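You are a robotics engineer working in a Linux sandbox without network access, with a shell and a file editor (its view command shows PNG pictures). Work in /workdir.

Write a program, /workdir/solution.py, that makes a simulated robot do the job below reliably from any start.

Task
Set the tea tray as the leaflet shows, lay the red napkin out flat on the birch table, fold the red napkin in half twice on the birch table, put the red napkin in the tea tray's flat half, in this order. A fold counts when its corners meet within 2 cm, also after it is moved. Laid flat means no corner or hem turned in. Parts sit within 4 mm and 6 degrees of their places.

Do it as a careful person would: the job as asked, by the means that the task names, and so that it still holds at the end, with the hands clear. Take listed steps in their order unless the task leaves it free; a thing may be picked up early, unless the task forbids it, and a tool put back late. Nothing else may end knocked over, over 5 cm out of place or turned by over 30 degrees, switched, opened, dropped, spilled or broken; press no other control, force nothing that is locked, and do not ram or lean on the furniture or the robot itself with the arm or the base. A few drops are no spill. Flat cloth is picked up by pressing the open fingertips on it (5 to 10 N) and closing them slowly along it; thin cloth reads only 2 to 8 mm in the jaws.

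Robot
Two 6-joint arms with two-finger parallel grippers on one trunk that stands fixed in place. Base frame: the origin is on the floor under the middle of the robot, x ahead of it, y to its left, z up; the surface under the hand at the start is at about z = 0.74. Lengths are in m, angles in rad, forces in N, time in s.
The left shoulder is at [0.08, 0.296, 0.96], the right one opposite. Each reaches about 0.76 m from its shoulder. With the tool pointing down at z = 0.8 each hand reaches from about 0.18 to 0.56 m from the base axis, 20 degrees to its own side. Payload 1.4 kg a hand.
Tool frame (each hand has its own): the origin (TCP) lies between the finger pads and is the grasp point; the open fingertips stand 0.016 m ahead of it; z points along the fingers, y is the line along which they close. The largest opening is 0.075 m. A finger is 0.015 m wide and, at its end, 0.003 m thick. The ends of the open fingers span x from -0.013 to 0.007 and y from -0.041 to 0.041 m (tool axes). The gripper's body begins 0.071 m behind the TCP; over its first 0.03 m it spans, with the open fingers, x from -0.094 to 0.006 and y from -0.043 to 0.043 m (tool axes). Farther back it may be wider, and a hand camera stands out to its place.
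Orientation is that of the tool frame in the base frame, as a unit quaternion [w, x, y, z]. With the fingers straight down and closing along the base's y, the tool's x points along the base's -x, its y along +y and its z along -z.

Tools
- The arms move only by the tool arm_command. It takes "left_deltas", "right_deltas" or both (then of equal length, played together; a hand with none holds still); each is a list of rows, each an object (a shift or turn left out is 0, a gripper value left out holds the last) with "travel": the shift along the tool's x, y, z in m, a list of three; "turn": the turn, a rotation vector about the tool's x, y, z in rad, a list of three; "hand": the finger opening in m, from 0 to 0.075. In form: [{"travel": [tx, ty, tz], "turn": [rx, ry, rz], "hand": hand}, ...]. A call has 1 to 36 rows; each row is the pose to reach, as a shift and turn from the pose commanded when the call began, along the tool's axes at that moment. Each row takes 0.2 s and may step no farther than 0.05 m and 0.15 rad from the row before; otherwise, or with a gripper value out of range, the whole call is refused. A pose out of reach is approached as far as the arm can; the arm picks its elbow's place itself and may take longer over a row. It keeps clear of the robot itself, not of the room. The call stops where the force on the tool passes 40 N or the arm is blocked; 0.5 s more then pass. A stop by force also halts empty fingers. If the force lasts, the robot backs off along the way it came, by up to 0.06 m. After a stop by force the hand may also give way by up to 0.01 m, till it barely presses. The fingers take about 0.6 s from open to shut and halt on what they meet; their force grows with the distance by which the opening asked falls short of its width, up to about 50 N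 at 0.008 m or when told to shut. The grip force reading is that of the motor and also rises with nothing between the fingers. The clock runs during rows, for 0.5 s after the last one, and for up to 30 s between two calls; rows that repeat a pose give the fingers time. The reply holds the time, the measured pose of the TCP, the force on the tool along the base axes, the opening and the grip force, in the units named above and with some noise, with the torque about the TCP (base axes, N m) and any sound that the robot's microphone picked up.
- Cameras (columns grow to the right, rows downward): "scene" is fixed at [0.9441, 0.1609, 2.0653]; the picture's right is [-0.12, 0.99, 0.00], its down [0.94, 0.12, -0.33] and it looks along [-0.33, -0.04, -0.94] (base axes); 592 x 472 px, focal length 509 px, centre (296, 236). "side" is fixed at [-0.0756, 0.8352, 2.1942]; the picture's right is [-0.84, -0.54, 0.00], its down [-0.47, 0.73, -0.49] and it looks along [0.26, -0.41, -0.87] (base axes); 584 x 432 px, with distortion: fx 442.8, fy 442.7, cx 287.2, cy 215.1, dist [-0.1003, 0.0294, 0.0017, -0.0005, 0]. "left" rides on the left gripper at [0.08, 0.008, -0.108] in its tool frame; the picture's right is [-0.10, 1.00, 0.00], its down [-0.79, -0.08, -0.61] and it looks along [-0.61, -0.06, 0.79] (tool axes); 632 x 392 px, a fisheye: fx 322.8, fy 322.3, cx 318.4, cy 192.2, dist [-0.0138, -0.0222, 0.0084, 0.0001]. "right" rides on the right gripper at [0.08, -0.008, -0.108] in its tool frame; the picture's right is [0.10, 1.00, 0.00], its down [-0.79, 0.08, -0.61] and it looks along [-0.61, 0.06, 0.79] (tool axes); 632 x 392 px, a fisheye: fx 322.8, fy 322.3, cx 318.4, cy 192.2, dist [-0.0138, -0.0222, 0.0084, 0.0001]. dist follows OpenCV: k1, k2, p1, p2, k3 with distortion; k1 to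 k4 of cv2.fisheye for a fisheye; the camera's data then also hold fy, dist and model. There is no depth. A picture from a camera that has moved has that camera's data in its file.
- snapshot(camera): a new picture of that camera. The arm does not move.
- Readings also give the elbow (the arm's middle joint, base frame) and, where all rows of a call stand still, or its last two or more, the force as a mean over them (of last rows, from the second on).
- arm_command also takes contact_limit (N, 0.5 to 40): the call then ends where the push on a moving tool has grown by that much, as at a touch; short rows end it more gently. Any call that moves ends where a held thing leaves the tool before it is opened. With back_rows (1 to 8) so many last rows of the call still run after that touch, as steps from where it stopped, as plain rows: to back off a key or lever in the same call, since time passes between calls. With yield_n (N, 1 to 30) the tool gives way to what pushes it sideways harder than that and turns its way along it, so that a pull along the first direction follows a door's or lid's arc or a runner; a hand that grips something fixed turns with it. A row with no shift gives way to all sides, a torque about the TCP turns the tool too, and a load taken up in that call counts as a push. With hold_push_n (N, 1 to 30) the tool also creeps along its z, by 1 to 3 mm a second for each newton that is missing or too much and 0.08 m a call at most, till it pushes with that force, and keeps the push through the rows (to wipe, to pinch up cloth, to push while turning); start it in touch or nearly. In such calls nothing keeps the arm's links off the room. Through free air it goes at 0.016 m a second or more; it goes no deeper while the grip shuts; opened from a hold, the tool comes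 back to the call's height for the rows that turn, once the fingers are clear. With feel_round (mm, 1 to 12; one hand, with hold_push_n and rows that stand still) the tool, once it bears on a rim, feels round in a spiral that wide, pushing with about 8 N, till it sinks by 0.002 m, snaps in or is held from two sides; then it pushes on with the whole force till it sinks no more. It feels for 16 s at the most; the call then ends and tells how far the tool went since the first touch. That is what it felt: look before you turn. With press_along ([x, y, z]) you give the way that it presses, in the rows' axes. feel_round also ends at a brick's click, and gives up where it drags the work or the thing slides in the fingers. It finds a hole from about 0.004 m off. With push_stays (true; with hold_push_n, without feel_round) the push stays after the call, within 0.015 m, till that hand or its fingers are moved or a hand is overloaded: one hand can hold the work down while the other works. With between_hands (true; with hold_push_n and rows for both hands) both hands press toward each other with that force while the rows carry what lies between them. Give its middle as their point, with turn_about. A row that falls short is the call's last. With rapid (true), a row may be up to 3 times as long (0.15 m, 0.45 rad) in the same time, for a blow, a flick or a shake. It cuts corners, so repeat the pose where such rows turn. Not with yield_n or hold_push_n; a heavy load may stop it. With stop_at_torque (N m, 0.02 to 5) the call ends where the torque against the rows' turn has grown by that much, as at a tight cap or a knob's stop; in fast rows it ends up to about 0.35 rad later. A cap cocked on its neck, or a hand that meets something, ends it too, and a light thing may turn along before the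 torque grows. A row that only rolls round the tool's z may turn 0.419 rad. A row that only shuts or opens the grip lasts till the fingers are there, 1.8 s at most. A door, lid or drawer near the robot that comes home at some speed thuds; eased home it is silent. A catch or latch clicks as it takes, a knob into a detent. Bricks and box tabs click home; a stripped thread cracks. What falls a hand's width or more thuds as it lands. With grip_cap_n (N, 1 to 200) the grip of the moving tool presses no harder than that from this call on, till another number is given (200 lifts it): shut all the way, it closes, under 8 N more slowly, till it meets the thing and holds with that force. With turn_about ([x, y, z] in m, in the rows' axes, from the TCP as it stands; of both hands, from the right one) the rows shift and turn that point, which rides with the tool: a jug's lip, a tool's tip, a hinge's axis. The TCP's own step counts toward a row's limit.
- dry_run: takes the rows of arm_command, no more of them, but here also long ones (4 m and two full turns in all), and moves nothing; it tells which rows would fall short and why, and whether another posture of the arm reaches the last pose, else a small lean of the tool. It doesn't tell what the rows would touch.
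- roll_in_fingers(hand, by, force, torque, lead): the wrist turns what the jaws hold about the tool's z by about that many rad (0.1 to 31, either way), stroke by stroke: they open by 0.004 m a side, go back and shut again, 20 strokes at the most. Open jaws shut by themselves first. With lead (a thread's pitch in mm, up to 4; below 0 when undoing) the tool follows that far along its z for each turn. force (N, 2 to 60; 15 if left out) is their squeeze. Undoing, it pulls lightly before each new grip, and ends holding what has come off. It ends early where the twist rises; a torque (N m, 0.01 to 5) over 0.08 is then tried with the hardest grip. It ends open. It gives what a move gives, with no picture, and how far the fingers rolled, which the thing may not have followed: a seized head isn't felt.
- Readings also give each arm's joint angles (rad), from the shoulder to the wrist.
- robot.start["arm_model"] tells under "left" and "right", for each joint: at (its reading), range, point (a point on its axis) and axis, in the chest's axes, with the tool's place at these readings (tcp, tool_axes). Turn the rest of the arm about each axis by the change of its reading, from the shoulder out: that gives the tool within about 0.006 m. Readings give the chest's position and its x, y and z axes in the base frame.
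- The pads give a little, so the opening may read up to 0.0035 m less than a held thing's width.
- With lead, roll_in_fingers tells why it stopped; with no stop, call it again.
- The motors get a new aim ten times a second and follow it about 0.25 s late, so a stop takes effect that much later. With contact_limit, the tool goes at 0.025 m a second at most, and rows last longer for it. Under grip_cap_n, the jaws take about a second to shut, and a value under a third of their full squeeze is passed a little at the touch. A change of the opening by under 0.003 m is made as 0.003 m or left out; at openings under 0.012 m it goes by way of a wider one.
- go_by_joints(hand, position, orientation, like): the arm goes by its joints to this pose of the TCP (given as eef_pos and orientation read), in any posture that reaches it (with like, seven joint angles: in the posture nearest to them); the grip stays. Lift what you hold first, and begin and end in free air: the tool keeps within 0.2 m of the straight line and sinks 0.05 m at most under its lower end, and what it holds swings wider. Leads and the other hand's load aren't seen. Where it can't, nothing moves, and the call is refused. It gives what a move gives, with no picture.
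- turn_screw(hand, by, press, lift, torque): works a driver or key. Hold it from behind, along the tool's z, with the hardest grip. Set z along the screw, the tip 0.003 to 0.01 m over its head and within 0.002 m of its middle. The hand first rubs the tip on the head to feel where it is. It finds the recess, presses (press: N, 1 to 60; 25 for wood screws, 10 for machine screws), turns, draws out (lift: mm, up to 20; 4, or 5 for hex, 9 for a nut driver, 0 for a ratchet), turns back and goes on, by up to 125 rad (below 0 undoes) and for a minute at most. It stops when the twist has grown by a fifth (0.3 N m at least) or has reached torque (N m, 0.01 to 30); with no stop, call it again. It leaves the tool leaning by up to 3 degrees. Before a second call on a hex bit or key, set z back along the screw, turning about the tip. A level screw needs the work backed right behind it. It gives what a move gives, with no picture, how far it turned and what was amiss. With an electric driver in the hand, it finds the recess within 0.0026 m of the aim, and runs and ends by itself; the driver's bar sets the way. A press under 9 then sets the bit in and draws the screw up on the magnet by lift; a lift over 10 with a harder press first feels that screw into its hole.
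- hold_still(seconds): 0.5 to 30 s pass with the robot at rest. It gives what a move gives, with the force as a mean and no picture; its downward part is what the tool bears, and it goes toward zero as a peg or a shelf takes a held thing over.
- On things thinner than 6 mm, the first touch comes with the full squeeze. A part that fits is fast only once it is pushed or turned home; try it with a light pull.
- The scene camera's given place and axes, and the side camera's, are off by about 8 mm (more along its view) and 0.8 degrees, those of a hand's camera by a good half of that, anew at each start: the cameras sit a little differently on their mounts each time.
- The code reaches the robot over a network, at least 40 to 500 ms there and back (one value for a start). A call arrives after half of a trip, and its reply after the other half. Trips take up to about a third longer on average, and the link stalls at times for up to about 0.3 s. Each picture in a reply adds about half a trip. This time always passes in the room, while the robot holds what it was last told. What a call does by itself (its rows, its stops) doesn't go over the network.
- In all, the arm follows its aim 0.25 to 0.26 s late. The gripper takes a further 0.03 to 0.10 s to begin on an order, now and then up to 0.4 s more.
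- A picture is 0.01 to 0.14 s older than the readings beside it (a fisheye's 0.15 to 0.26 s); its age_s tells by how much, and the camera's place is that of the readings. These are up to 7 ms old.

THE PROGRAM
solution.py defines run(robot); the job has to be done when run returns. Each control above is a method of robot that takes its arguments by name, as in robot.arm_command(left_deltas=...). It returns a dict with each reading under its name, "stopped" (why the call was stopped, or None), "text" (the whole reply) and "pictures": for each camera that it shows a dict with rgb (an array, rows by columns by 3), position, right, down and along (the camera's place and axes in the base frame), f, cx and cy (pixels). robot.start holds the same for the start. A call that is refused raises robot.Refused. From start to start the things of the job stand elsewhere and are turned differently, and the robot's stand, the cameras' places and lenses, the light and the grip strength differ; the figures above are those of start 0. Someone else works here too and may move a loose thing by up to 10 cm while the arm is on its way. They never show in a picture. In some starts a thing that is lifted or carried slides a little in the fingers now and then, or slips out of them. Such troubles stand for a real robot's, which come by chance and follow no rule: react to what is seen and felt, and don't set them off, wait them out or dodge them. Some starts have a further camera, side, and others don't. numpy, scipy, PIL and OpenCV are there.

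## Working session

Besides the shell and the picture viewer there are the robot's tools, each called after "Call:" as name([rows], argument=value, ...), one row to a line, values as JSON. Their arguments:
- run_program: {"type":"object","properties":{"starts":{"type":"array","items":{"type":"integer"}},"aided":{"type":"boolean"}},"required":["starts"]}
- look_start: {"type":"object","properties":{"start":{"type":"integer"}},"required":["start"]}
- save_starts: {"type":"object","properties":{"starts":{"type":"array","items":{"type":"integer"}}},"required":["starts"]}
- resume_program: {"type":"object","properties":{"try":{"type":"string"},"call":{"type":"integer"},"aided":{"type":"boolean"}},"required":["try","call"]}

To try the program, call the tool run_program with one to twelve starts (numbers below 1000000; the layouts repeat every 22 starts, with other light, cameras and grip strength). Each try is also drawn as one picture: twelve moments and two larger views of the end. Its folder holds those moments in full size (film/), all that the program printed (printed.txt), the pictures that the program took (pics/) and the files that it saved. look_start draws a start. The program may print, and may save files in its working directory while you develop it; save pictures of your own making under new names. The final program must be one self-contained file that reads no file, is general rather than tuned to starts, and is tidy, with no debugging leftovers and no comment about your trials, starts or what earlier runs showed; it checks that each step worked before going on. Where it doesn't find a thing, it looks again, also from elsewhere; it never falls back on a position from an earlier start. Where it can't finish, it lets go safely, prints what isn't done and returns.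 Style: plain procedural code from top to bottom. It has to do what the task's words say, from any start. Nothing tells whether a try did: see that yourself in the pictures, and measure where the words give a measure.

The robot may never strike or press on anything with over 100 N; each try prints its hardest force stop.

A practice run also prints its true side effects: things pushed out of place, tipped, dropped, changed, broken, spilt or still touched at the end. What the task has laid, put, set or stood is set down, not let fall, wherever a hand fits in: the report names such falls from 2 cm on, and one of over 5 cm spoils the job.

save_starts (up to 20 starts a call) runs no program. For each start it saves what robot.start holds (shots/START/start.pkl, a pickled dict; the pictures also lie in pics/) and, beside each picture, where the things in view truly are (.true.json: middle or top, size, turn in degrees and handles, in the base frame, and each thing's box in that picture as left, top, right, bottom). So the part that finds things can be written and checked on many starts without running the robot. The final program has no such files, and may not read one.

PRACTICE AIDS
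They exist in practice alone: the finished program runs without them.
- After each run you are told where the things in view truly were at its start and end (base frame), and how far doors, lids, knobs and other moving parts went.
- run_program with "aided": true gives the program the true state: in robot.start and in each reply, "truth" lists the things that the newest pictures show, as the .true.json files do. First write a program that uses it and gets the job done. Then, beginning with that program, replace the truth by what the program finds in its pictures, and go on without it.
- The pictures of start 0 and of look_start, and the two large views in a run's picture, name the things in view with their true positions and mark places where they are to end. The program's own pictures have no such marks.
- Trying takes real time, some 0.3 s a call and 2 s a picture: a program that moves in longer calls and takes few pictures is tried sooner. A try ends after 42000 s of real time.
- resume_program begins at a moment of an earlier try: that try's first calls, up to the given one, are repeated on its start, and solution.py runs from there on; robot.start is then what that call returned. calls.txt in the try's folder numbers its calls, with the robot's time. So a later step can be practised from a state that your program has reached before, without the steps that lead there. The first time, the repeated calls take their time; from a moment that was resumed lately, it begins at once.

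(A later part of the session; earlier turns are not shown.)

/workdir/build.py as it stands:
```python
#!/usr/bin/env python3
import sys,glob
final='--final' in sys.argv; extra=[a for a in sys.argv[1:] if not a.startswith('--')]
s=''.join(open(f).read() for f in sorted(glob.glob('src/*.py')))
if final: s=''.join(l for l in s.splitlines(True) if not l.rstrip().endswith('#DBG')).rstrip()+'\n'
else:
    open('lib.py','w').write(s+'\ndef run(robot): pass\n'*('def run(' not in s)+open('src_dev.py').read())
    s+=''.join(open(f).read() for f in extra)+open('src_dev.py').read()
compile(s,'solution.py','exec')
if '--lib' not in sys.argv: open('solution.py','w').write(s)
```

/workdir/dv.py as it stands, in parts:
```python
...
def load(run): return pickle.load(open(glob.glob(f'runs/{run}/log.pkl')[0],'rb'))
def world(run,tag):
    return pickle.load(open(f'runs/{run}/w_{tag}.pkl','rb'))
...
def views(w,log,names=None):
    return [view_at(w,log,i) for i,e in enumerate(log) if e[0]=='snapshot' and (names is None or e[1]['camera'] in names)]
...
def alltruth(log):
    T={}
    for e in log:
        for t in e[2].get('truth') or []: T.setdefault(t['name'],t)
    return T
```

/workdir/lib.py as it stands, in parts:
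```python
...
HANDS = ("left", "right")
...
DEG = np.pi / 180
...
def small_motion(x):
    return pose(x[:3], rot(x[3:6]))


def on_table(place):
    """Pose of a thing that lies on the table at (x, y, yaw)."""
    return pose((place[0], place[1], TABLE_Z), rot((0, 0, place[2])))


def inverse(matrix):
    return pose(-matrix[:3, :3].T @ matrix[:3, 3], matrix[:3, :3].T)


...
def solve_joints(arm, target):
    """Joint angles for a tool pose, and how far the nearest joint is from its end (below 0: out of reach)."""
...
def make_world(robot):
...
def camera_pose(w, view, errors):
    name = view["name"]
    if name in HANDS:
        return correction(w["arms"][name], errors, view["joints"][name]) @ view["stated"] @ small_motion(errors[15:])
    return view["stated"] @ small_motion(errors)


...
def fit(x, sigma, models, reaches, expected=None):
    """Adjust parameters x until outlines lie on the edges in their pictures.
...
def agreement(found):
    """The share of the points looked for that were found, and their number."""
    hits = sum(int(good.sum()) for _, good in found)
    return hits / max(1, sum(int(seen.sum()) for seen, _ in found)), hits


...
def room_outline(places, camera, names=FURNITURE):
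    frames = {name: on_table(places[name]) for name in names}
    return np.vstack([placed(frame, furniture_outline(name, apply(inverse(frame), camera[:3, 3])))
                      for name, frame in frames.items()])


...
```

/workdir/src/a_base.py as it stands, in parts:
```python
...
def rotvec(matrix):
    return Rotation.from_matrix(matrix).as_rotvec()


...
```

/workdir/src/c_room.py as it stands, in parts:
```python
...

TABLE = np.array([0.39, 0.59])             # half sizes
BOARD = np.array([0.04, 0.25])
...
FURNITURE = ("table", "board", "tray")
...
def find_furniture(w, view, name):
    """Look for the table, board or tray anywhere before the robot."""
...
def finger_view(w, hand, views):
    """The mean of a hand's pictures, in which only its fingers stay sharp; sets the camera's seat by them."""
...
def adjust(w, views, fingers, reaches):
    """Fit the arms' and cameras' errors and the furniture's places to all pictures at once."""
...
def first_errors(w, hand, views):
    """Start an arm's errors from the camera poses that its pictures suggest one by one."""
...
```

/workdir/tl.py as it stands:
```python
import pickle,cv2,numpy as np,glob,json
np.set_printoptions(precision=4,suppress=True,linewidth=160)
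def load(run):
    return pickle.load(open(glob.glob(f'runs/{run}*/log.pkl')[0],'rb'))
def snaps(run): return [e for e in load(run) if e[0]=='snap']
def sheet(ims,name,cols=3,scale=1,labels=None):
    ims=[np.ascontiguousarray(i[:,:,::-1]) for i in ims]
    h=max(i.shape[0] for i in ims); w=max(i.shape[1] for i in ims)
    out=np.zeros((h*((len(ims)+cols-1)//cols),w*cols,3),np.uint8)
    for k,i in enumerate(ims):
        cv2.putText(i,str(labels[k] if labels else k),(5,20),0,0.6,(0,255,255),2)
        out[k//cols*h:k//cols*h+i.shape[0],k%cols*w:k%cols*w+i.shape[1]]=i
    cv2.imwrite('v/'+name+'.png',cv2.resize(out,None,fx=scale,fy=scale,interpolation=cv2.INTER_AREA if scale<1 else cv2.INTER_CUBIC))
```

View /workdir/v/a.png

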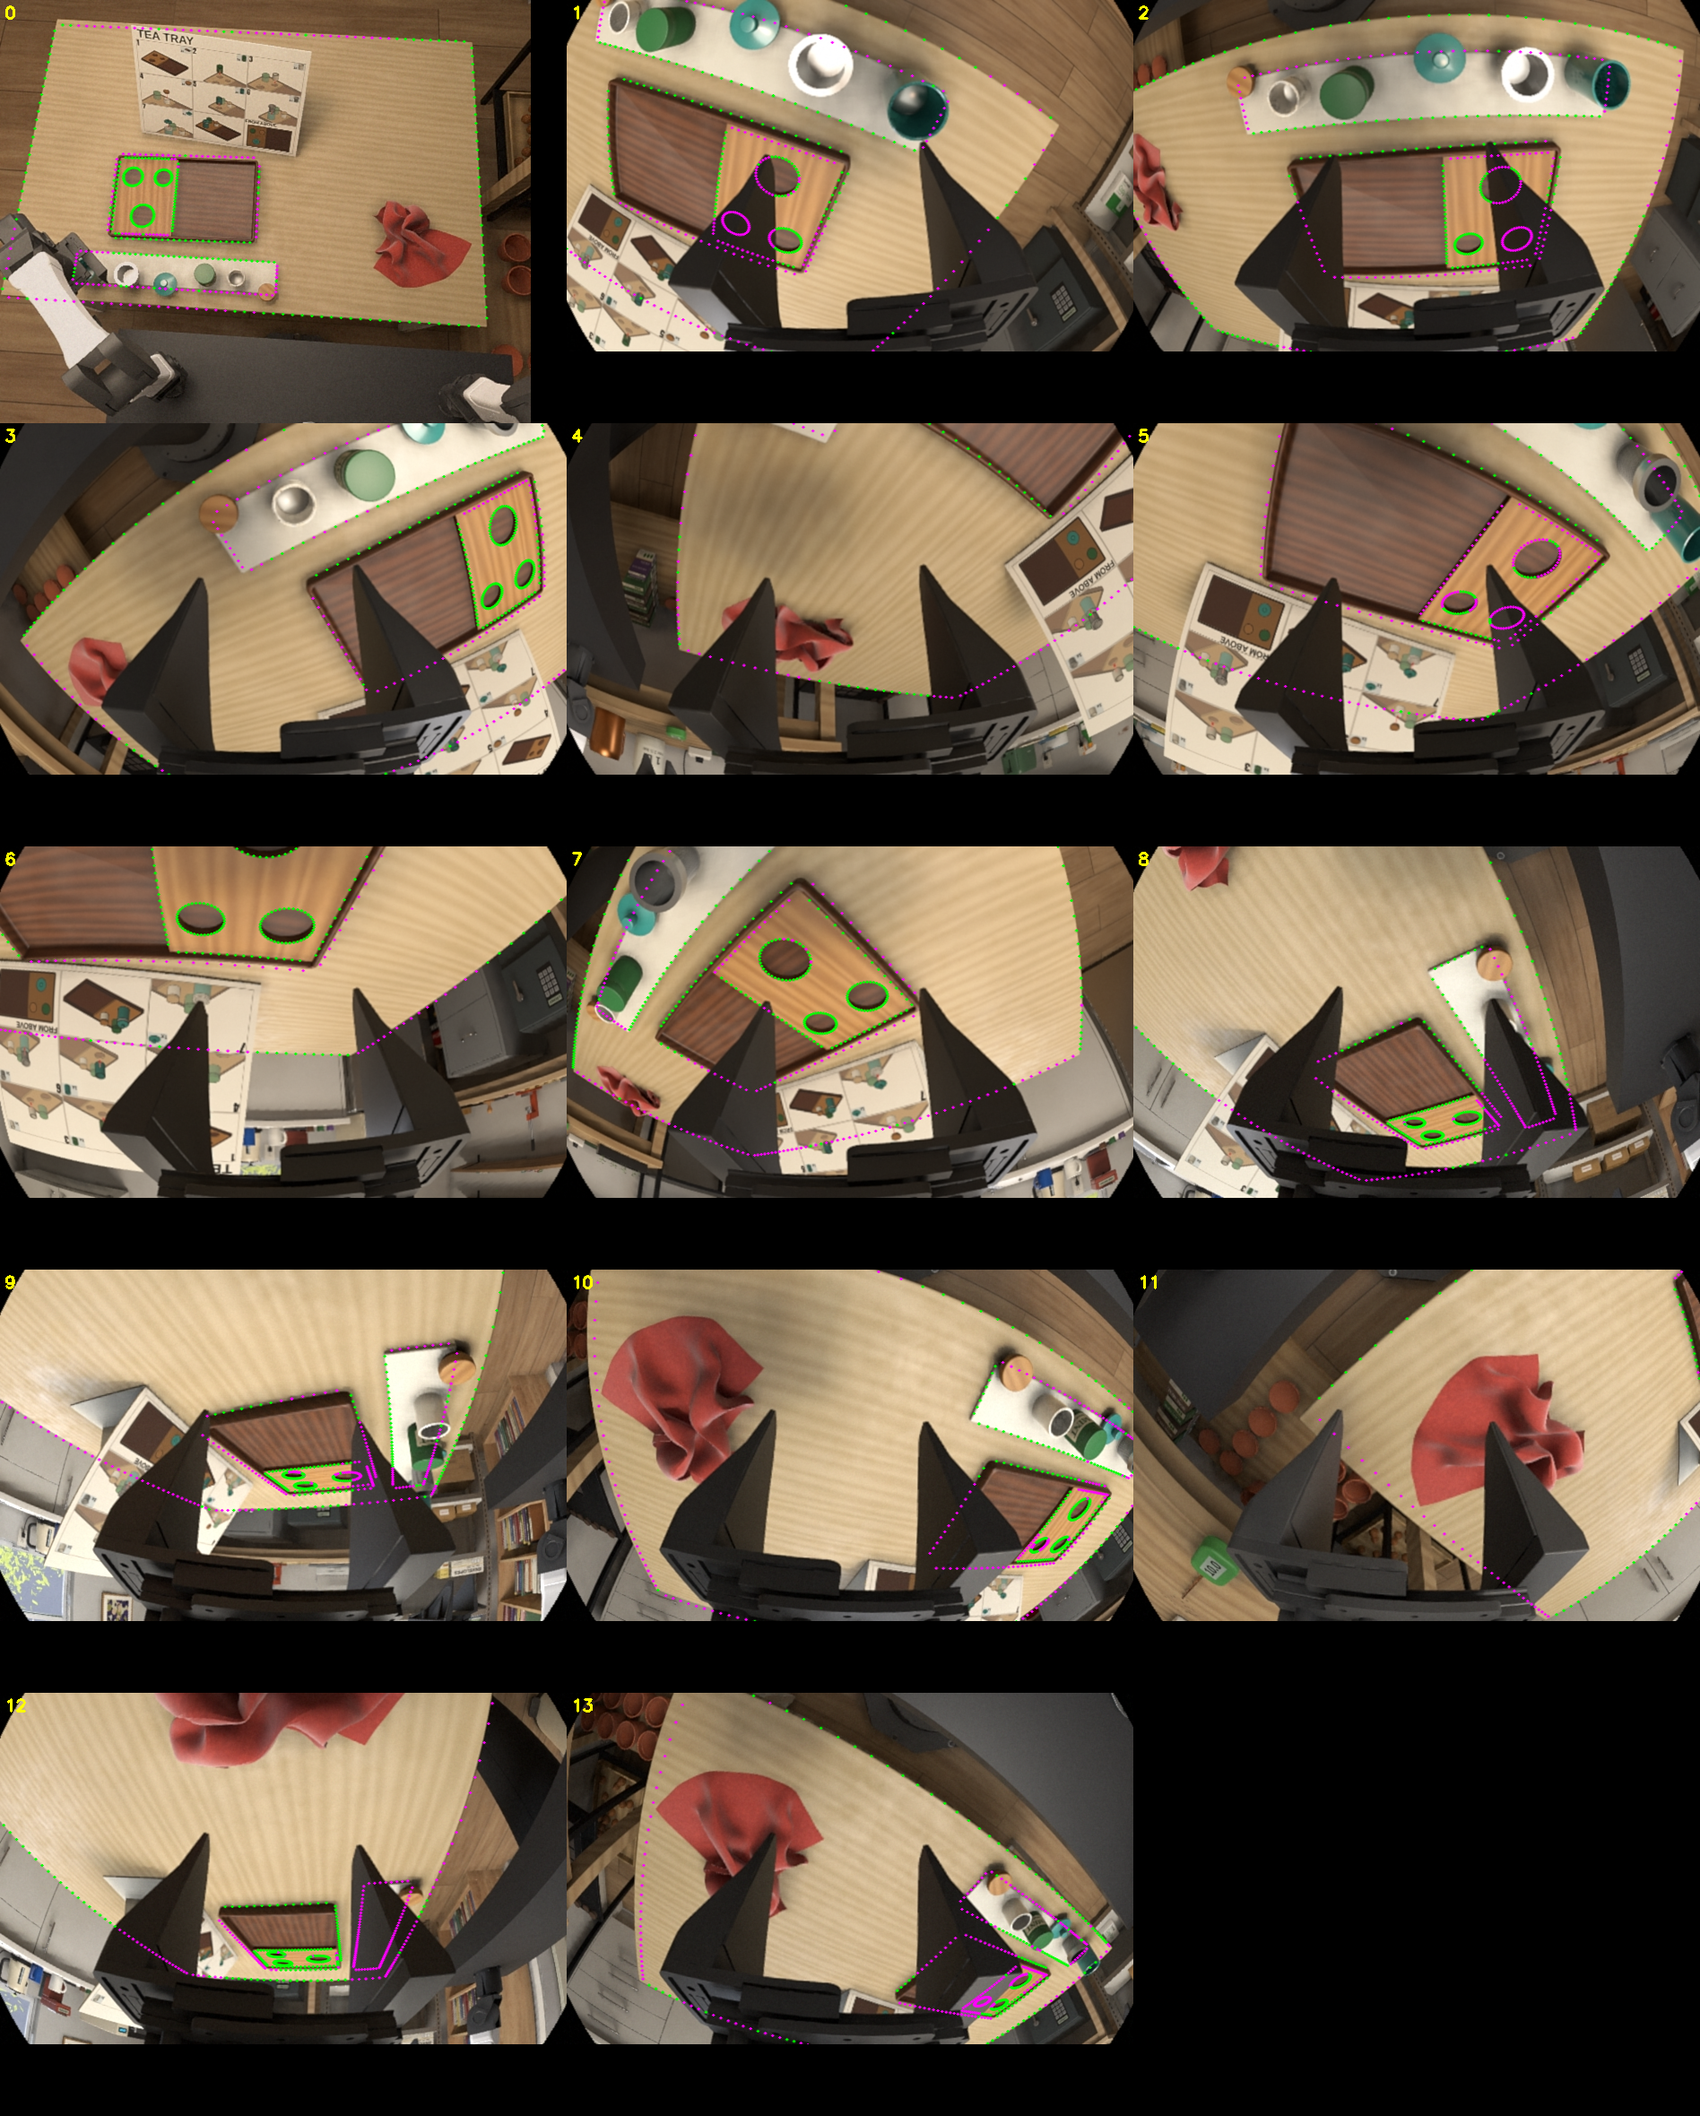

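```bash
cd /workdir && sed -i 's/TABLE = np.array(\[0.39, 0.59\])/TABLE = np.array([0.4, 0.6])/' src/c_room.py && ./build.py --lib && cat > t2.py <<'EOF'
from dv import *
import lib,sys,time
def recal(run):
    log=load(run); w0=world(run,'cal')
    class R: start=log[0][2]
    w=make_world(R)
    vs=views(w,log,('scene','left','right'))[:14]
    w['places']={}
    for name in FURNITURE: w['places'][name],s=find_furniture(w,vs[0],name)
    V={h:[v for v in vs if v['name']==h] for h in HANDS}; F=[]
    for h in HANDS:
        F.append(finger_view(w,h,V[h])); first_errors(w,h,V[h])
    for v in vs: v['pose']=camera_pose(w,v,w['errors'][v['name']])
    found=adjust(w,vs,F,(12,9,7,5,4,3,2,2))
    T=alltruth(log)
    print(run,np.round([agreement([f])[0] for f in found],2))
    for n,t in zip(FURNITURE,('birch table','drying board','wooden tea tray')):
        c=T[t].get('centre') or T[t].get('top'); print('  ',n,np.round((w['places'][n][:2]-c[:2])*1000,1),round(w['places'][n][2]/DEG-T[t]['yaw']-90,2))
    print('  ',w['errors']['left'],'\n  ',w['errors']['right'])
    return w,vs,F
if __name__=='__main__':
  for s in (0,2,7,18):
    t=time.time(); w,vs,F=recal(f'008_start{s}'); print(time.time()-t)
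    pickle.dump({k:v for k,v in w.items() if k!='robot'},open(f'runs/008_start{s}/w_cal.pkl','wb'))
EOF
python t2.py
```

```text
008_start0 [0.9  0.64 0.73 0.76 0.26 0.19 0.57 0.67 0.63 0.77 0.81 0.71 0.46 0.56 0.92 0.97]
   table [ 3.6 -0.7] -0.46
   board [3.9 4. ] -0.51
   tray [6.9 0.1] -0.53
   [ 0.0122  0.0159  0.0085 -0.0401  0.0188 -0.0436  0.0007  0.0572 -0.0059 -0.0038  0.0013  0.0037 -0.0036 -0.0123 -0.0003 -0.0003  0.0013  0.0215 -0.0057  0.0009  0.0041] 
   [-0.0129  0.0012  0.0183  0.0051 -0.005  -0.0321  0.0189  0.0378  0.0211  0.0029  0.0006  0.0016  0.0033 -0.0052 -0.0003  0.0026  0.0041 -0.0072  0.0044  0.0001 -0.0032]
11.588386058807373
008_start2 [0.83 0.67 0.73 0.74 0.3  0.4  0.62 0.73 0.82 0.65 0.78 1.   0.77 0.51 0.95 0.98]
   table [ 4.7 10.9] 1.07
   board [0.2 8.9] 1.05
   tray [3.3 9.7] 1.42
   [-0.016   0.0279  0.0187 -0.0181  0.0041  0.0438 -0.0032  0.088  -0.0254  0.0015  0.0029  0.002   0.0007 -0.0284  0.0004  0.004  -0.0037  0.0043 -0.0008  0.0035 -0.0007] 
   [ 0.009   0.0055 -0.0028 -0.0578 -0.0129  0.0749  0.0286  0.0519  0.0124 -0.0029 -0.0036 -0.0037  0.003  -0.0166  0.0002  0.0022 -0.0029 -0.0001  0.0051 -0.0074  0.0023]
12.128380060195923
008_start7 [0.96 0.7  0.64 0.74 0.58 0.59 0.73 0.72 0.71 0.66 0.79 0.76 0.75 0.43 0.89 1.  ]
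   table [-3.7  4.7] 0.15
   board [-5.1  3.8] 0.33
   tray [-2.4  5.4] 0.11
   [ 0.0034  0.0212 -0.0228  0.0463  0.0145 -0.0006  0.0163  0.0083  0.0068  0.0016  0.0031 -0.0008 -0.0014 -0.0139 -0.0001  0.0004  0.0012 -0.0083  0.0022 -0.0078 -0.0043] 
   [-0.0089 -0.0406  0.0507 -0.0432 -0.0361  0.0166  0.0297  0.002  -0.0021 -0.0024 -0.0044  0.001  -0.004  -0.0044 -0.0002  0.0005 -0.0001  0.0001  0.0105 -0.0089  0.0014]
11.818652629852295
008_start18 [0.81 0.66 0.78 0.78 0.28 0.31 0.74 0.75 0.71 0.72 0.72 0.91 0.61 0.41 1.   0.97]
   table [ 5.9 -3.2] -0.26
   board [5.3 0.3] -0.29
   tray [ 7.7 -1.3] -0.11
   [ 0.0039  0.0198  0.0273 -0.051   0.0068  0.0021 -0.0054  0.0831 -0.0261  0.0006 -0.0003  0.0031 -0.0024 -0.0236 -0.0001 -0.0007 -0.0032 -0.0125 -0.0049  0.0033 -0.0013] 
   [ 0.002  -0.0064  0.007  -0.0218  0.0336 -0.0201  0.0232  0.0407  0.0044 -0.001   0.0009 -0.0019  0.005  -0.0057  0.     -0.0019  0.0021 -0.0003  0.0025 -0.0004 -0.0064]
11.213151454925537
```

```bash
cd /workdir && cat > t3.py <<'EOF'
from dv import *
import lib,sys,time
D={}
for s in (0,2,7,18):
    run=f'008_start{s}'; log=load(run); w=world(run,'cal'); T=alltruth(log)
    print(s,T['wooden tea tray'])
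    vs=views(w,log,HANDS)[:26]
    P={}
    for n,t in zip(FURNITURE,('birch table','drying board','wooden tea tray')):
        c=T[t].get('centre') or T[t].get('top'); P[n]=np.r_[c[:2],(T[t]['yaw']+90)*DEG]
    # tray relative to table from the fit
    rel=inverse(on_table(w['places']['table']))@on_table(w['places']['tray']); M=on_table(P['table'])@rel
    P['tray']=np.r_[M[:2,3],np.arctan2(M[1,0],M[0,0])]
    G=on_table(P['table'])@inverse(on_table(w['places']['table']))
    for v in vs:
        start=G@v['pose']; h=v['name']
        def model(x): return start@small_motion(x),room_outline(P,start),True
        x,cov,found=fit(np.zeros(6),np.r_[[.02]*3,[.05]*3],[(v,range(6),model)],(12,9,7,5,4,3,2,2))
        cam=start@small_motion(x)
        tip=cam@inverse(w['mounts'][h]@small_motion(np.r_[w['errors'][h][15:]]))
        q=solve_joints(w['arms'][h],tip)[0]; qr=solve_joints(w['arms'][h],v['stated']@inverse(w['mounts'][h]))[0]
        print(h[0],v['call'],'%.2f'%agreement(found)[0],np.round(x[:3]*1000,1),np.round(x[3:]/DEG,2),'q',np.round(qr,2),'dq',np.round((q-qr)/DEG,2))
        D.setdefault((s,h),[]).append((v['joints'][h],v['stated'],cam,cov,agreement(found)[0]))
pickle.dump(D,open('cams.pkl','wb'))
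EOF
python t3.py
```

```text
0 {'name': 'wooden tea tray', 'centre': [0.516, 0.351, 0.751], 'size': [0.37, 0.22, 0.022], 'yaw': -86.0, 'tilt': 0, 'foot_top_z': [0.74, 0.762]}
l 5 0.71 [ 1.7 -0.9 -0.9] [-0.06 -0.16 -0.28] q [-0.62  0.43  1.43  1.36  1.58 -0.18] dq [-0.84 -1.74  2.1  -2.22  0.26 -3.51]
l 7 0.75 [-0.1 -1.   0.4] [-0.14  0.    0.04] q [-0.14  0.27  1.6   1.44  1.59 -0.15] dq [ 0.34 -2.06  1.97 -2.23  0.77 -2.49]
l 9 0.77 [-0.5 -0.4  1.6] [0.1  0.16 0.15] q [0.46 0.36 1.56 1.4  1.57 0.01] dq [ 1.49 -1.24  1.29 -2.2   1.28 -1.28]
l 11 0.88 [0.2 4.7 1.6] [0.9  0.26 0.33] q [ 0.57  0.36  1.63  0.93  1.46 -0.46] dq [ 1.95 -0.25 -0.47 -0.77  2.55 -1.05]
l 13 0.76 [-1.4 -2.2 -1.6] [-0.2  -0.31 -0.12] q [0.   0.44 1.59 0.96 1.65 0.51] dq [ 0.94 -2.43  3.04 -2.82  0.8  -1.93]
l 15 0.71 [-0.8 -0.5 -1.8] [-0.28  0.12  0.1 ] q [-0.38  0.5   1.62  0.51  1.52 -0.1 ] dq [ 0.11 -2.49  3.61 -3.08  0.7  -2.39]
l 17 0.65 [0.9 2.  0.5] [ 0.29 -0.15  0.17] q [-0.59  0.81  0.91  1.35  1.4  -1.19] dq [ 0.01 -2.07  3.45 -3.    0.78 -2.93]
r 20 0.74 [-4.6 -2.7 -3.9] [-0.03  0.3  -0.06] q [ 0.85  0.61  1.14  1.3   1.55 -0.19] dq [-1.6  -0.86  1.61  0.27 -0.49 -3.38]
r 22 0.75 [-5.   0.1 -2.9] [ 0.06  0.46 -0.13] q [ 0.62  0.59  1.42  0.77  1.34 -0.54] dq [-1.51  0.43 -0.41  1.69 -0.86 -3.45]
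r 24 0.77 [ 4.4 -0.5  0.2] [-0.25 -0.31 -0.14] q [0.63 0.65 1.24 1.41 1.5  0.35] dq [-0.29  0.14 -0.05  0.52  0.1  -1.74]
r 26 0.88 [ 5.6 -1.7 -1.9] [-0.06 -0.32  0.03] q [-0.04  0.1   1.92  1.33  1.42  0.63] dq [ 0.1   0.26 -0.86  0.96 -0.33 -1.27]
r 28 0.88 [-3.8 -1.9 -6.8] [-0.2   0.17  0.48] q [ 0.35  0.45  1.56  1.    1.35 -1.02] dq [-2.12  0.68 -1.43  2.34 -0.91 -3.49]
r 30 0.74 [ 2.4 -0.5  2. ] [-0.02 -0.24  0.14] q [0.58 0.13 1.71 1.39 1.56 0.04] dq [-0.76 -0.16  0.47  0.09 -0.14 -2.03]
l 35 0.71 [ 1.3 -0.6 -0.2] [-0.06 -0.2  -0.19] q [-0.63  0.47  1.38  1.4   1.57 -0.13] dq [-0.71 -1.69  2.2  -2.4   0.3  -3.5 ]
l 37 0.71 [-0.4 -0.9  0.3] [-0.1   0.05  0.09] q [-0.17  0.23  1.65  1.39  1.56 -0.12] dq [ 0.36 -2.03  1.87 -2.09  0.83 -2.47]
l 39 0.80 [-0.2 -1.2  1.9] [-0.01  0.21  0.05] q [0.42 0.39 1.52 1.43 1.55 0.03] dq [ 1.33 -1.48  1.71 -2.54  1.2  -1.34]
l 41 0.83 [-4.7 -3.   4.4] [0.19 0.48 0.15] q [ 0.52  0.4   1.56  0.98  1.43 -0.44] dq [ 2.09 -1.4   2.78 -3.57  2.18 -0.56]
l 43 0.73 [-1.2 -2.2 -1.3] [-0.2  -0.27 -0.1 ] q [-0.01  0.47  1.55  1.    1.63  0.56] dq [ 0.88 -2.41  3.09 -2.91  0.82 -1.96]
l 45 0.71 [-1.1 -0.4 -1.7] [-0.3   0.03  0.13] q [-0.39  0.53  1.58  0.54  1.51 -0.04] dq [ 0.18 -2.52  3.68 -3.14  0.7  -2.42]
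l 47 0.71 [0.8 1.6 0.7] [ 0.28 -0.21  0.19] q [-0.59  0.84  0.85  1.4   1.39 -1.13] dq [-0.01 -2.18  3.76 -3.16  0.75 -3.04]
r 50 0.85 [-3.4 -1.9 -3.3] [ 0.05  0.22 -0.02] q [ 0.84  0.64  1.07  1.32  1.56 -0.18] dq [-1.4  -0.65  1.36  0.38 -0.43 -3.1 ]
r 52 0.71 [-7.9  4.  -3.9] [ 0.23  0.73 -0.12] q [ 0.62  0.62  1.34  0.8   1.34 -0.53] dq [-1.61  1.12 -2.32  3.3  -0.98 -3.77]
r 54 0.78 [4.8 0.  0. ] [-0.26 -0.27 -0.14] q [0.63 0.68 1.16 1.43 1.52 0.37] dq [-0.25  0.33 -0.38  0.69  0.08 -1.72]
r 56 0.94 [ 6.3 -1.4 -3. ] [-0.05 -0.35  0.01] q [-0.04  0.14  1.86  1.33  1.44  0.65] dq [ 0.22  0.32 -1.12  1.22 -0.32 -1.16]
r 58 1.00 [-4.  -2.6 -6.5] [-0.3   0.17  0.5 ] q [ 0.34  0.48  1.5   1.02  1.37 -1.02] dq [-2.14  0.8  -1.46  2.26 -1.04 -3.46]
r 60 0.76 [3.  0.7 1.3] [ 0.08 -0.2   0.12] q [0.55 0.15 1.68 1.39 1.58 0.04] dq [-0.63  0.03  0.04  0.44 -0.18 -1.94]
2 {'name': 'wooden tea tray', 'centre': [0.506, 0.338, 0.751], 'size': [0.37, 0.22, 0.022], 'yaw': -89.0, 'tilt': 0, 'foot_top_z': [0.74, 0.762]}
l 5 0.65 [ 0.   0.6 -0.5] [ 0.09  0.08 -0.28] q [-0.61  0.47  1.41  1.43  1.59 -0.16] dq [-0.8   0.28 -0.7  -0.06 -0.62  1.72]
l 7 0.74 [-1.  -1.7  0.4] [-0.21  0.04 -0.02] q [-0.11  0.24  1.65  1.42  1.58 -0.12] dq [-0.32 -0.85  0.65 -0.86  0.13  2.07]
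l 9 0.71 [ 1.6 -2.1  0.9] [-0.24 -0.04  0.1 ] q [0.48 0.36 1.56 1.39 1.57 0.04] dq [-0.   -0.97  1.28 -1.23  1.05  2.41]
l 11 0.78 [ 3.   0.9 -3.5] [ 0.11  0.28 -0.09] q [ 0.61  0.36  1.63  0.92  1.47 -0.42] dq [-0.29 -0.68  0.59  0.1   1.26  2.14]
l 13 0.72 [-1.9 -1.6 -0.3] [-0.11 -0.02  0.06] q [0.05 0.37 1.68 0.94 1.65 0.56] dq [ 0.17 -0.7   0.89 -0.75  0.41  2.46]
l 15 0.73 [-2.  -1.  -0.6] [-0.27  0.34  0.26] q [-0.36  0.43  1.74  0.46  1.53 -0.08] dq [-0.11 -0.78  1.44 -1.19  0.02  2.59]
l 17 0.76 [ 0.  -0.6  0.5] [-0.12 -0.02  0.18] q [-0.58  0.68  1.12  1.26  1.4  -1.17] dq [-0.55 -0.04  0.34 -0.53 -0.78  1.75]
r 20 0.77 [-2.7 -4.2 -3.4] [-0.3   0.16 -0.04] q [ 0.86  0.64  1.09  1.4   1.57 -0.18] dq [ 0.63 -5.31  8.66 -7.6  -0.2   5.27]
r 22 0.69 [-3.5  0.4 -3.9] [ 0.09  0.15 -0.24] q [ 0.62  0.55  1.5   0.74  1.34 -0.55] dq [-0.09 -3.73  5.64 -5.7  -0.1   4.24]
r 24 0.75 [ 1.1 -1.8  0.4] [-0.45 -0.11 -0.27] q [0.62 0.59 1.34 1.37 1.51 0.34] dq [ 0.88 -4.29  6.46 -6.93 -0.05  5.61]
r 26 1.00 [ 2.3 -2.2 -0.7] [-0.29 -0.24 -0.08] q [-0.12  0.08  1.95  1.33  1.44  0.56] dq [-1.32 -4.53  3.61 -4.2  -0.55  3.57]
r 28 0.88 [-2.9 -0.8 -7.8] [0.09 0.16 0.3 ] q [ 0.3   0.4   1.63  0.99  1.35 -1.08] dq [-1.47 -4.01  4.34 -4.11 -0.87  3.39]
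r 30 0.67 [-4.9 -6.7  4.4] [-0.33  0.26  0.38] q [ 0.52  0.13  1.74  1.44  1.56 -0.01] dq [-0.43 -5.14  6.29 -6.38 -0.87  4.58]
7 {'name': 'wooden tea tray', 'centre': [0.664, 0.275, 0.751], 'size': [0.37, 0.22, 0.022], 'yaw': -96.0, 'tilt': 0, 'foot_top_z': [0.74, 0.762]}
l 5 0.65 [0.2 0.9 0. ] [ 0.08 -0.04 -0.03] q [-0.23  0.65  1.07  1.41  1.57  0.2 ] dq [ 0.33  2.66 -4.49  3.87  0.51 -0.05]
l 7 0.65 [ 0.1 -1.9  1.7] [-0.11 -0.08  0.02] q [0.16 0.58 1.13 1.44 1.57 0.17] dq [ 0.21  1.84 -2.6   2.53  0.84 -0.24]
l 9 0.68 [ 0.8 -1.1  0. ] [-0.15 -0.02  0.  ] q [0.55 0.68 1.03 1.43 1.56 0.12] dq [-0.03  1.79 -2.82  2.9   1.17 -0.42]
l 11 0.84 [-2.5  3.5  0.8] [0.29 0.04 0.36] q [ 0.56  0.89  0.82  0.97  1.34 -0.42] dq [ 0.57  3.33 -5.94  5.07  1.59 -0.27]
l 13 0.77 [-1.1 -0.7  0.2] [-0.04 -0.01  0.17] q [0.21 0.92 0.79 1.15 1.79 0.69] dq [ 0.37  3.57 -6.01  4.65  1.01 -0.18]
l 15 0.74 [-1.4 -0.7 -0.4] [-0.14  0.29  0.05] q [-0.14  0.98  0.82  0.83  1.64  0.12] dq [ 0.51  2.88 -4.61  3.96  1.01  0.32]
l 17 0.73 [-0.5 -1.8 -0.2] [-0.26  0.06 -0.  ] q [-0.4   0.98  0.62  1.3   1.21 -0.96] dq [ 0.32  3.26 -5.22  4.05  0.24  0.13]
r 20 0.82 [ 1.1  1.5 -2.2] [ 0.17 -0.23 -0.01] q [ 0.43  0.83  0.75  1.41  1.48 -0.61] dq [-1.31 -2.82  4.12 -2.46 -1.61  0.4 ]
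r 22 0.75 [-2.7  2.4 -4.9] [0.23 0.15 0.2 ] q [ 0.25  1.06  0.61  1.16  1.16 -0.89] dq [-1.85 -0.72  0.25  0.38 -2.12 -0.47]
r 24 0.82 [ 5.4 -2.2  0.8] [-0.29 -0.25 -0.04] q [ 0.26  0.8   0.95  1.31  1.56 -0.01] dq [-0.79 -2.97  5.03 -3.7  -1.6   0.93]
r 26 1.00 [ 4.3 -0.9 -0.2] [-0.36 -0.33 -0.08] q [-0.24  0.63  1.14  1.45  1.54  0.45] dq [-0.94 -1.55  1.56 -1.93 -1.47  0.83]
r 28 0.90 [ 0.3 -1.  -6.3] [ 0.02 -0.12  0.51] q [-0.01  1.    0.65  1.4   1.15 -1.37] dq [-2.15 -0.49 -0.06  0.28 -2.   -0.34]
r 30 0.69 [4.9 3.4 1.3] [ 0.09 -0.32  0.35] q [ 0.13  0.49  1.22  1.43  1.56 -0.41] dq [-0.84 -1.94  2.03 -1.79 -1.73  1.25]
18 {'name': 'wooden tea tray', 'centre': [0.51, 0.28, 0.751], 'size': [0.37, 0.22, 0.022], 'yaw': -90.0, 'tilt': 0, 'foot_top_z': [0.74, 0.762]}
l 5 0.67 [ 1.2  2.6 -0.5] [ 0.38 -0.11 -0.24] q [-0.5   0.42  1.48  1.41  1.58 -0.05] dq [-1.12 -0.83  0.79 -1.71 -0.4  -0.93]
l 7 0.77 [-0.3 -1.  -0.5] [-0.09 -0.    0.05] q [0.02 0.27 1.61 1.44 1.57 0.01] dq [-0.05 -2.15  2.2  -2.51  0.31  0.05]
l 9 0.72 [ 0.3 -1.6  0.4] [-0.24  0.01  0.05] q [0.57 0.48 1.39 1.44 1.55 0.12] dq [ 0.72 -2.    2.7  -3.2   0.96  0.92]
l 11 0.74 [ 5.3  1.7 -0.9] [ 0.18 -0.13 -0.89] q [ 0.67  0.48  1.45  0.98  1.48 -0.35] dq [-0.09 -0.62  0.64 -1.28  0.59  0.47]
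l 13 0.69 [-2.  -1.5 -1.8] [-0.   -0.09  0.09] q [0.19 0.46 1.56 0.98 1.68 0.7 ] dq [ 0.64 -2.1   2.76 -2.64  0.62  0.64]
l 15 0.76 [-1.3 -1.  -0.1] [-0.2   0.23  0.01] q [-0.22  0.42  1.76  0.45  1.6   0.04] dq [-0.23 -2.09  3.22 -3.18  0.11  0.3 ]
l 17 0.74 [1.1 0.2 0.9] [ 0.02 -0.15  0.04] q [-0.46  0.61  1.25  1.19  1.42 -1.05] dq [-0.66 -1.39  2.3  -2.56 -0.42 -0.56]
r 20 0.61 [-4.2 -3.  -1.7] [-0.37  0.45 -0.27] q [ 0.77  0.53  1.27  1.34  1.57 -0.27] dq [ 0.39 -1.84  2.44 -2.58  1.62 -1.64]
r 22 0.76 [-7.   1.3 -3.2] [ 0.17  0.57 -0.23] q [ 0.52  0.49  1.57  0.74  1.3  -0.65] dq [ 0.09 -0.61  0.17 -0.63  1.64 -2.01]
r 24 0.69 [ 3.6 -1.2  0.6] [-0.35 -0.26 -0.16] q [0.52 0.53 1.42 1.35 1.52 0.24] dq [ 1.47 -1.59  2.   -2.64  2.04 -0.05]
r 26 0.89 [ 2.5  0.1 -1.8] [ 0.   -0.24 -0.06] q [-0.26  0.14  1.87  1.36  1.47  0.42] dq [ 0.71 -1.89  1.15 -1.4   1.74 -0.81]
r 28 0.90 [-3.2 -1.3 -6.7] [-0.1   0.08  0.6 ] q [ 0.19  0.41  1.62  1.02  1.33 -1.18] dq [-0.43 -0.95  0.23 -0.45  1.4  -1.61]
r 30 0.73 [ 1.5 -1.3  2. ] [-0.21 -0.17  0.22] q [ 0.39  0.1   1.77  1.44  1.59 -0.14] dq [ 1.09 -2.02  1.94 -2.38  1.65 -0.2 ]
l 35 0.64 [ 2.   0.6 -1.5] [ 0.15 -0.18 -0.18] q [-0.5   0.35  1.55  1.36  1.57 -0.06] dq [-1.33 -1.38  1.46 -1.96 -0.48 -1.22]
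l 37 0.71 [-0.2 -0.4 -0.9] [-0.15  0.09 -0.  ] q [ 0.    0.21  1.67  1.39  1.56 -0.  ] dq [-0.15 -2.09  1.9  -2.24  0.34  0.06]
l 39 0.70 [ 0.5 -2.2 -0.1] [-0.21  0.08  0.11] q [0.55 0.4  1.47 1.38 1.54 0.1 ] dq [ 0.73 -2.1   2.78 -3.06  1.07  0.9 ]
l 41 0.75 [ 4.9  1.6 -1.1] [ 0.17 -0.08 -0.77] q [ 0.65  0.48  1.43  1.02  1.45 -0.37] dq [-0.05 -0.71  0.78 -1.41  0.68  0.46]
l 43 0.67 [-2.7 -1.2 -1.6] [ 0.09 -0.03  0.12] q [0.18 0.47 1.54 1.02 1.66 0.68] dq [ 0.66 -1.91  2.46 -2.45  0.58  0.69]
l 45 0.76 [-1.3 -0.7 -0.8] [-0.12  0.19 -0.11] q [-0.23  0.43  1.72  0.5   1.59  0.03] dq [-0.29 -2.18  3.25 -3.05 -0.04  0.31]
l 47 0.75 [ 1.1 -0.3  0.5] [ 0.01 -0.12 -0.08] q [-0.46  0.62  1.22  1.24  1.42 -1.06] dq [-0.75 -1.37  2.29 -2.53 -0.43 -0.57]
r 50 0.65 [-4.2 -3.3 -1.5] [-0.48  0.28 -0.35] q [ 0.75  0.56  1.22  1.39  1.55 -0.26] dq [ 0.38 -2.02  2.77 -2.92  1.75 -1.6 ]
r 52 0.73 [-5.7  1.6 -3. ] [ 0.15  0.49 -0.09] q [ 0.51  0.51  1.53  0.79  1.27 -0.64] dq [ 0.21 -0.67  0.33 -0.74  1.65 -1.75]
r 54 0.70 [ 4.1 -1.3  0.7] [-0.44 -0.24 -0.26] q [0.51 0.55 1.39 1.39 1.5  0.26] dq [ 1.57 -1.62  2.01 -2.73  2.06 -0.04]
r 56 0.85 [ 3.7  0.  -2.4] [-0.05 -0.36 -0.11] q [-0.19  0.15  1.86  1.39  1.42  0.5 ] dq [ 1.01 -1.85  0.91 -1.26  1.8  -0.49]
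r 58 0.86 [-3.6 -1.2 -7. ] [-0.06  0.08  0.6 ] q [ 0.22  0.43  1.58  1.05  1.31 -1.12] dq [-0.47 -0.9   0.19 -0.43  1.43 -1.66]
r 60 0.72 [ 1.4 -1.5  2.1] [-0.18 -0.22  0.15] q [ 0.43  0.08  1.77  1.42  1.54 -0.08] dq [ 1.15 -2.01  1.98 -2.44  1.79 -0.14]
```

```bash
cd /workdir && cat > t4.py <<'EOF'
from dv import *
D=pickle.load(open('cams.pkl','rb'))
for (s,h),L in D.items():
    w=world(f'008_start{s}','cal'); print(s,h)
    for q,st,cam,cov,a in L[:7 if h=='left' else 6]:
        read=st@inverse(w['mounts'][h]); tip=cam@inverse(w['mounts'][h]@small_motion(w['errors'][h][15:]))
        E=inverse(read)@tip
        print('  ',np.round(read[:3,3],2),np.round(q,2),'base',np.round((tip[:3,3]-read[:3,3])*1000,1),np.round(read[:3,:3]@rotvec(E[:3,:3])/DEG,1),'tool',np.round(E[:3,3]*1000,1),np.round(rotvec(E[:3,:3])/DEG,1), np.round(np.sqrt(np.diag(cov)[:3])*1000,1))
EOF
python t4.py
```

```text
0 left
   [0.31 0.49 0.95] [-0.62  0.43  1.43  1.36  1.58 -0.18] base [-4.2  7.  -0.2] [ 1.1 -1.5 -2.7] tool [0.8 8.1 0.2] [-0.6 -1.8  2.6] [0.8 1.1 0.4]
   [0.32 0.35 0.97] [-0.14  0.27  1.6   1.44  1.59 -0.15] base [ 0.2  2.6 -0.3] [ 0.7 -2.2 -2.9] tool [-0.3  2.6  0.2] [-1.2 -2.2  2.8] [0.6 0.9 0.4]
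   [0.31 0.18 0.95] [0.45 0.36 1.56 1.4  1.57 0.  ] base [ 1.8 -3.8 -1.2] [-0.  -2.4 -2.9] tool [-3.4 -2.7  0.6] [-1.5 -2.2  2.7] [0.7 1.2 0.4]
   [0.38 0.1  0.92] [ 0.56  0.36  1.63  0.93  1.45 -0.46] base [ 2.6 -7.4  4.2] [ 1.4 -2.8 -2.4] tool [-8.5 -1.5 -2.1] [-2.5 -0.2  3.1] [1.5 1.2 0.4]
   [0.44 0.29 0.9 ] [0.   0.43 1.59 0.96 1.65 0.51] base [-2.2 -2.5  2. ] [ 1.1 -2.1 -2.7] tool [ 2.8 -1.1 -2.5] [ 0.5 -2.3  2.7] [0.8 1.  0.4]
   [0.49 0.47 0.88] [-0.38  0.5   1.62  0.51  1.52 -0.1 ] base [-4.5  1.4  3.5] [ 2.4 -1.2 -1.8] tool [ 1.8  2.6 -5. ] [-0.9 -1.9  2.6] [0.8 0.5 0.5]
   [0.44 0.57 0.92] [-0.6   0.82  0.9   1.36  1.4  -1.19] base [0.6 4.1 1.2] [ 2.  -1.2 -2.8] tool [ 1.6  3.8 -1.5] [-1.8  0.2  3.2] [0.5 0.8 0.4]
0 right
   [ 0.33 -0.    0.95] [ 0.85  0.61  1.14  1.3   1.55 -0.18] base [  4.4 -13.4  -0.7] [-0.6  0.8  1.8] tool [  9.3 -10.6  -0.2] [-0.6  0.9 -1.8] [2.  3.3 1.7]
   [ 0.43 -0.02  0.89] [ 0.62  0.59  1.42  0.77  1.34 -0.54] base [  3.8 -11.8  -2.4] [-0.8  0.5  1.9] tool [ 9.8 -7.7 -1.8] [-1.   0.9 -1.7] [2.3 1.1 1.3]
   [ 0.33 -0.07  0.92] [0.63 0.65 1.24 1.4  1.5  0.35] base [ 0.1 -4.1  0. ] [-0.2  0.5  1.4] tool [ 1.  -3.9  0.1] [ 0.3  0.5 -1.4] [1.4 1.1 0.5]
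   [ 0.27 -0.26  0.95] [-0.04  0.1   1.92  1.33  1.42  0.63] base [-0.3  0.5  3.3] [0.6 0.1 1.3] tool [ 1.3  0.2 -3. ] [-0.   0.5 -1.3] [4.2 2.  2.6]
   [ 0.43 -0.17  0.9 ] [ 0.35  0.45  1.56  1.    1.35 -1.02] base [  3.3 -12.7   1.6] [0.2 0.9 1.4] tool [11.1 -5.5 -4.5] [-1.3 -0.  -1.1] [3.2 2.5 2.7]
   [ 0.26 -0.16  0.98] [0.58 0.13 1.71 1.39 1.56 0.04] base [ 0.3 -5.  -0.8] [0.1 0.5 1.3] tool [ 2.2 -4.5  1. ] [-0.2  0.4 -1.3] [2.1 3.8 1.2]
2 left
   [0.31 0.49 0.95] [-0.61  0.47  1.41  1.43  1.59 -0.16] base [1.6 2.6 0.5] [ 0.  -0.6  2.6] tool [-2.5  1.7 -0.9] [ 0.7 -0.6 -2.5] [0.9 1.4 0.5]
   [0.31 0.34 0.97] [-0.11  0.24  1.65  1.43  1.58 -0.12] base [0.3 0.2 0.3] [ 0.6 -1.   2.3] tool [-0.2  0.2 -0.3] [-0.2 -1.  -2.4] [0.5 0.9 0.4]
   [0.31 0.17 0.95] [0.48 0.36 1.56 1.4  1.57 0.04] base [ 0.1  1.3 -1.2] [ 0.8 -1.5  2.2] tool [0.3 1.2 1.3] [-1.  -1.  -2.4] [0.7 1.3 0.4]
   [0.37 0.09 0.92] [ 0.6   0.36  1.63  0.92  1.47 -0.42] base [-0.6  5.4  1.5] [ 0.7 -0.3  2.7] tool [ 4.4  2.2 -2.7] [-1.2  0.5 -2.4] [1.1 1.1 0.5]
   [0.42 0.27 0.9 ] [0.05 0.38 1.67 0.94 1.66 0.56] base [ 0.1 -1.5  0.3] [-0.  -0.8  2.3] tool [ 0.5 -1.3 -0.4] [-0.  -0.7 -2.3] [0.8 1.  0.4]
   [0.48 0.45 0.88] [-0.36  0.43  1.74  0.46  1.53 -0.08] base [-1.8 -1.8 -0.5] [-1.  -0.8  2.4] tool [ 2.1 -1.3 -0.7] [-0.1 -0.5 -2.7] [0.7 0.5 0.5]
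   [0.42 0.55 0.92] [-0.58  0.69  1.12  1.26  1.4  -1.18] base [-1.2  0.9 -1.3] [-0.8 -0.4  2.2] tool [1.7 0.1 1.1] [-0.  -0.8 -2.3] [0.4 0.9 0.3]
2 right
   [ 0.32 -0.01  0.95] [ 0.86  0.64  1.1   1.4   1.57 -0.18] base [-8.1  4.1 -3.5] [ 3.5 -2.4 -4.6] tool [0.6 9.  3.5] [ 0.3 -4.2  4.6] [1.7 2.3 1.5]
   [ 0.42 -0.03  0.89] [ 0.62  0.55  1.5   0.74  1.34 -0.55] base [-3.8  0.2  4. ] [ 3.  -1.3 -3.9] tool [-0.6  3.6 -4.2] [ 1.8 -3.3  3.4] [1.3 0.9 1.1]
   [ 0.32 -0.08  0.92] [0.62 0.59 1.34 1.37 1.51 0.34] base [-3.4  9.  -4.7] [ 2.1 -3.9 -4.7] tool [0.1 9.6 4.8] [-1.8 -4.4  4.4] [1.6 0.9 0.4]
   [ 0.26 -0.28  0.95] [-0.13  0.08  1.95  1.33  1.44  0.56] base [ 2.7 -1.2 -1.6] [-0.7 -4.6 -4.9] tool [-3.2  0.8  0.8] [-3.6 -3.9  4.1] [ 8.1  5.1 10.3]
   [ 0.42 -0.19  0.9 ] [ 0.3   0.4   1.64  0.99  1.35 -1.08] base [-1.8 -6.6  6.3] [ 2.1 -2.5 -4.6] tool [ 5.   0.6 -7.8] [ 3.2 -2.6  3.9] [2.7 1.5 2. ]
   [ 0.25 -0.19  0.98] [ 0.52  0.13  1.74  1.44  1.56 -0.01] base [-4.3  2.6 -9.5] [ 2.8 -4.3 -5.1] tool [0.8 4.3 9.9] [-1.1 -5.2  4.9] [1.5 1.4 0.6]
7 left
   [0.44 0.38 0.95] [-0.23  0.65  1.06  1.41  1.57  0.2 ] base [ 0.2 -0.7  1.9] [ 0.   2.1 -0.4] tool [ 0.1 -0.7 -1.9] [-0.9  1.9  0.4] [1.1 1.3 0.5]
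   [0.43 0.23 0.97] [0.16 0.58 1.12 1.44 1.57 0.17] base [-0.6  1.4 -0.1] [ 1.1  1.6 -0.5] tool [0.6 1.4 0.1] [-1.1  1.6  0.5] [0.6 1.  0.5]
   [0.39 0.09 0.95] [0.55 0.68 1.03 1.43 1.57 0.12] base [0.3 4.4 0.6] [ 2.   1.  -0.4] tool [ 1.6  4.2 -0.7] [-1.4  1.7  0.4] [0.9 1.4 0.5]
   [ 0.51 -0.01  0.92] [ 0.56  0.88  0.84  0.96  1.34 -0.42] base [-2.   0.6 -4.1] [ 2.6  1.2 -0.1] tool [ 3.3 -1.4  2.8] [-0.2  2.8  0.2] [1.3 1.2 0.6]
   [0.57 0.2  0.9 ] [0.21 0.93 0.78 1.16 1.79 0.69] base [-1.2  0.1 -3.7] [ 1.5  2.  -0.3] tool [2.3 0.7 3.1] [-2.  1.  1.] [0.8 0.9 0.4]
   [0.62 0.39 0.88] [-0.14  0.98  0.82  0.84  1.65  0.12] base [-1.7 -2.7 -6.4] [0.4 2.3 0.2] tool [ 5.3 -2.2  4.4] [-1.   2.1  0.3] [0.6 0.5 0.5]
   [0.55 0.48 0.92] [-0.4   0.97  0.63  1.29  1.21 -0.96] base [-1.8 -3.2 -5.5] [-0.6  2.  -0.2] tool [ 2.  -3.7  5.1] [ 1.6  1.3 -0.6] [0.4 0.7 0.4]
7 right
   [ 0.48 -0.12  0.95] [ 0.43  0.83  0.75  1.41  1.48 -0.61] base [-0.6 -6.3  3.6] [ 2.  -0.4 -1.4] tool [ 5.  -2.7 -4.6] [-0.4 -1.9  1.6] [1.7 1.6 1.6]
   [ 0.58 -0.13  0.89] [ 0.25  1.05  0.62  1.16  1.16 -0.89] base [  2.3 -11.5   6.4] [ 1.9  0.2 -0.8] tool [  5.5  -6.2 -10.4] [-0.3 -1.7  1.1] [1.3 0.8 1. ]
   [ 0.48 -0.19  0.92] [ 0.26  0.8   0.95  1.31  1.56 -0.02] base [-2.1 -1.3  0.1] [ 2.  -1.2 -1.6] tool [ 2.3 -0.6 -0.3] [-1.5 -1.7  1.7] [1.4 1.  0.5]
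   [ 0.42 -0.36  0.95] [-0.24  0.63  1.14  1.45  1.54  0.45] base [ 2.4 -1.9  3. ] [ 0.9 -2.2 -1.9] tool [-2.8  0.1 -3.2] [-2.2 -1.1  1.7] [8.3 4.9 8.6]
   [ 0.56 -0.27  0.9 ] [-0.01  0.99  0.66  1.4   1.15 -1.38] base [  0.5 -13.    5.4] [ 2.  -0.5 -1.7] tool [  9.3  -3.  -10.2] [ 0.8 -2.   1.5] [2.1 1.1 1.9]
   [ 0.41 -0.27  0.98] [ 0.12  0.49  1.22  1.43  1.56 -0.41] base [-1.4  0.6  2.2] [ 1.9 -1.4 -2.1] tool [ 0.9  1.2 -2.2] [-0.9 -2.3  2. ] [1.4 2.1 0.7]
18 left
   [0.32 0.44 0.95] [-0.5   0.42  1.48  1.41  1.58 -0.05] base [ 0.5  6.5 -0.7] [ 0.4 -1.8  0.3] tool [-3.3  5.6  0.2] [ 0.5 -1.8 -0.2] [0.9 2.  0.5]
   [0.32 0.29 0.97] [0.02 0.28 1.6  1.44 1.57 0.01] base [ 0.3  1.1 -1.2] [ 0.3 -2.5  0. ] tool [-0.5  1.1  1.1] [-0.3 -2.5 -0.1] [0.5 0.9 0.4]
   [0.32 0.12 0.95] [0.57 0.49 1.38 1.44 1.55 0.12] base [ 0.4 -2.4 -2.5] [-0.4 -2.7  0.1] tool [-1.8 -2.   2.2] [-0.7 -2.6 -0.2] [0.7 1.4 0.4]
   [0.38 0.05 0.92] [ 0.67  0.48  1.44  0.98  1.48 -0.35] base [ 3.4 -0.1  1.6] [-0.4 -1.2  0.7] tool [-2.1  2.9 -1.1] [-1.  -1.  -0.5] [1.9 1.1 0.6]
   [0.43 0.22 0.9 ] [0.19 0.46 1.56 0.98 1.68 0.7 ] base [-1.2 -2.6  1.3] [ 0.1 -2.1  0.1] tool [ 2.1 -1.7 -1.7] [ 0.9 -1.9 -0.2] [0.9 0.9 0.5]
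   [0.49 0.4  0.88] [-0.22  0.42  1.76  0.45  1.6   0.04] base [-2.8  1.2  2.1] [ 0.4 -2.   0.5] tool [ 1.  2. -3.] [-0.1 -2.  -0.6] [0.7 0.5 0.5]
   [0.44 0.5  0.92] [-0.46  0.61  1.24  1.19  1.42 -1.05] base [-0.1  4.2 -0.3] [ 0.5 -1.7  0.1] tool [ 2.5  3.4 -0.1] [-1.3 -1.1  0.2] [0.5 0.7 0.3]
18 right
   [ 0.33 -0.06  0.95] [ 0.77  0.53  1.26  1.34  1.57 -0.27] base [ 3.4 -1.5  0.7] [ 0.2 -2.6  2. ] tool [-0.5 -3.7 -0.7] [ 2.1 -1.5 -2. ] [2.  4.4 2. ]
   [ 0.43 -0.07  0.89] [ 0.52  0.49  1.57  0.74  1.3  -0.65] base [ 5.7 -2.8  3.7] [-1.1 -2.5  1.4] tool [-1.  -6.4 -3.6] [ 1.9  0.2 -2.4] [2.  0.9 1.2]
   [ 0.33 -0.12  0.92] [0.52 0.54 1.42 1.35 1.52 0.24] base [ 0.4  3.  -1.7] [-0.6 -2.9  1.8] tool [-1.5  2.8  1.5] [ 1.7 -2.6 -1.6] [1.6 1.1 0.4]
   [ 0.27 -0.32  0.95] [-0.26  0.14  1.88  1.36  1.46  0.42] base [-1.2 -2.7 -0.1] [-2.  -1.8  1.9] tool [-0.8 -2.9 -0.1] [ 0.9 -2.7 -1.7] [4.9 2.1 3.3]
   [ 0.43 -0.23  0.9 ] [ 0.19  0.41  1.62  1.02  1.33 -1.18] base [ 4.1 -6.9  5. ] [-1.2 -1.8  1. ] tool [ 4.5 -5.3 -6.4] [ 1.7  0.9 -1.5] [3.8 2.6 3. ]
   [ 0.26 -0.23  0.98] [ 0.39  0.1   1.77  1.44  1.59 -0.14] base [ 1.2 -0.4 -1.9] [-0.5 -2.9  1.5] tool [-1.1 -1.   1.7] [ 2.1 -2.2 -1.2] [2.  4.  1.5]
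```

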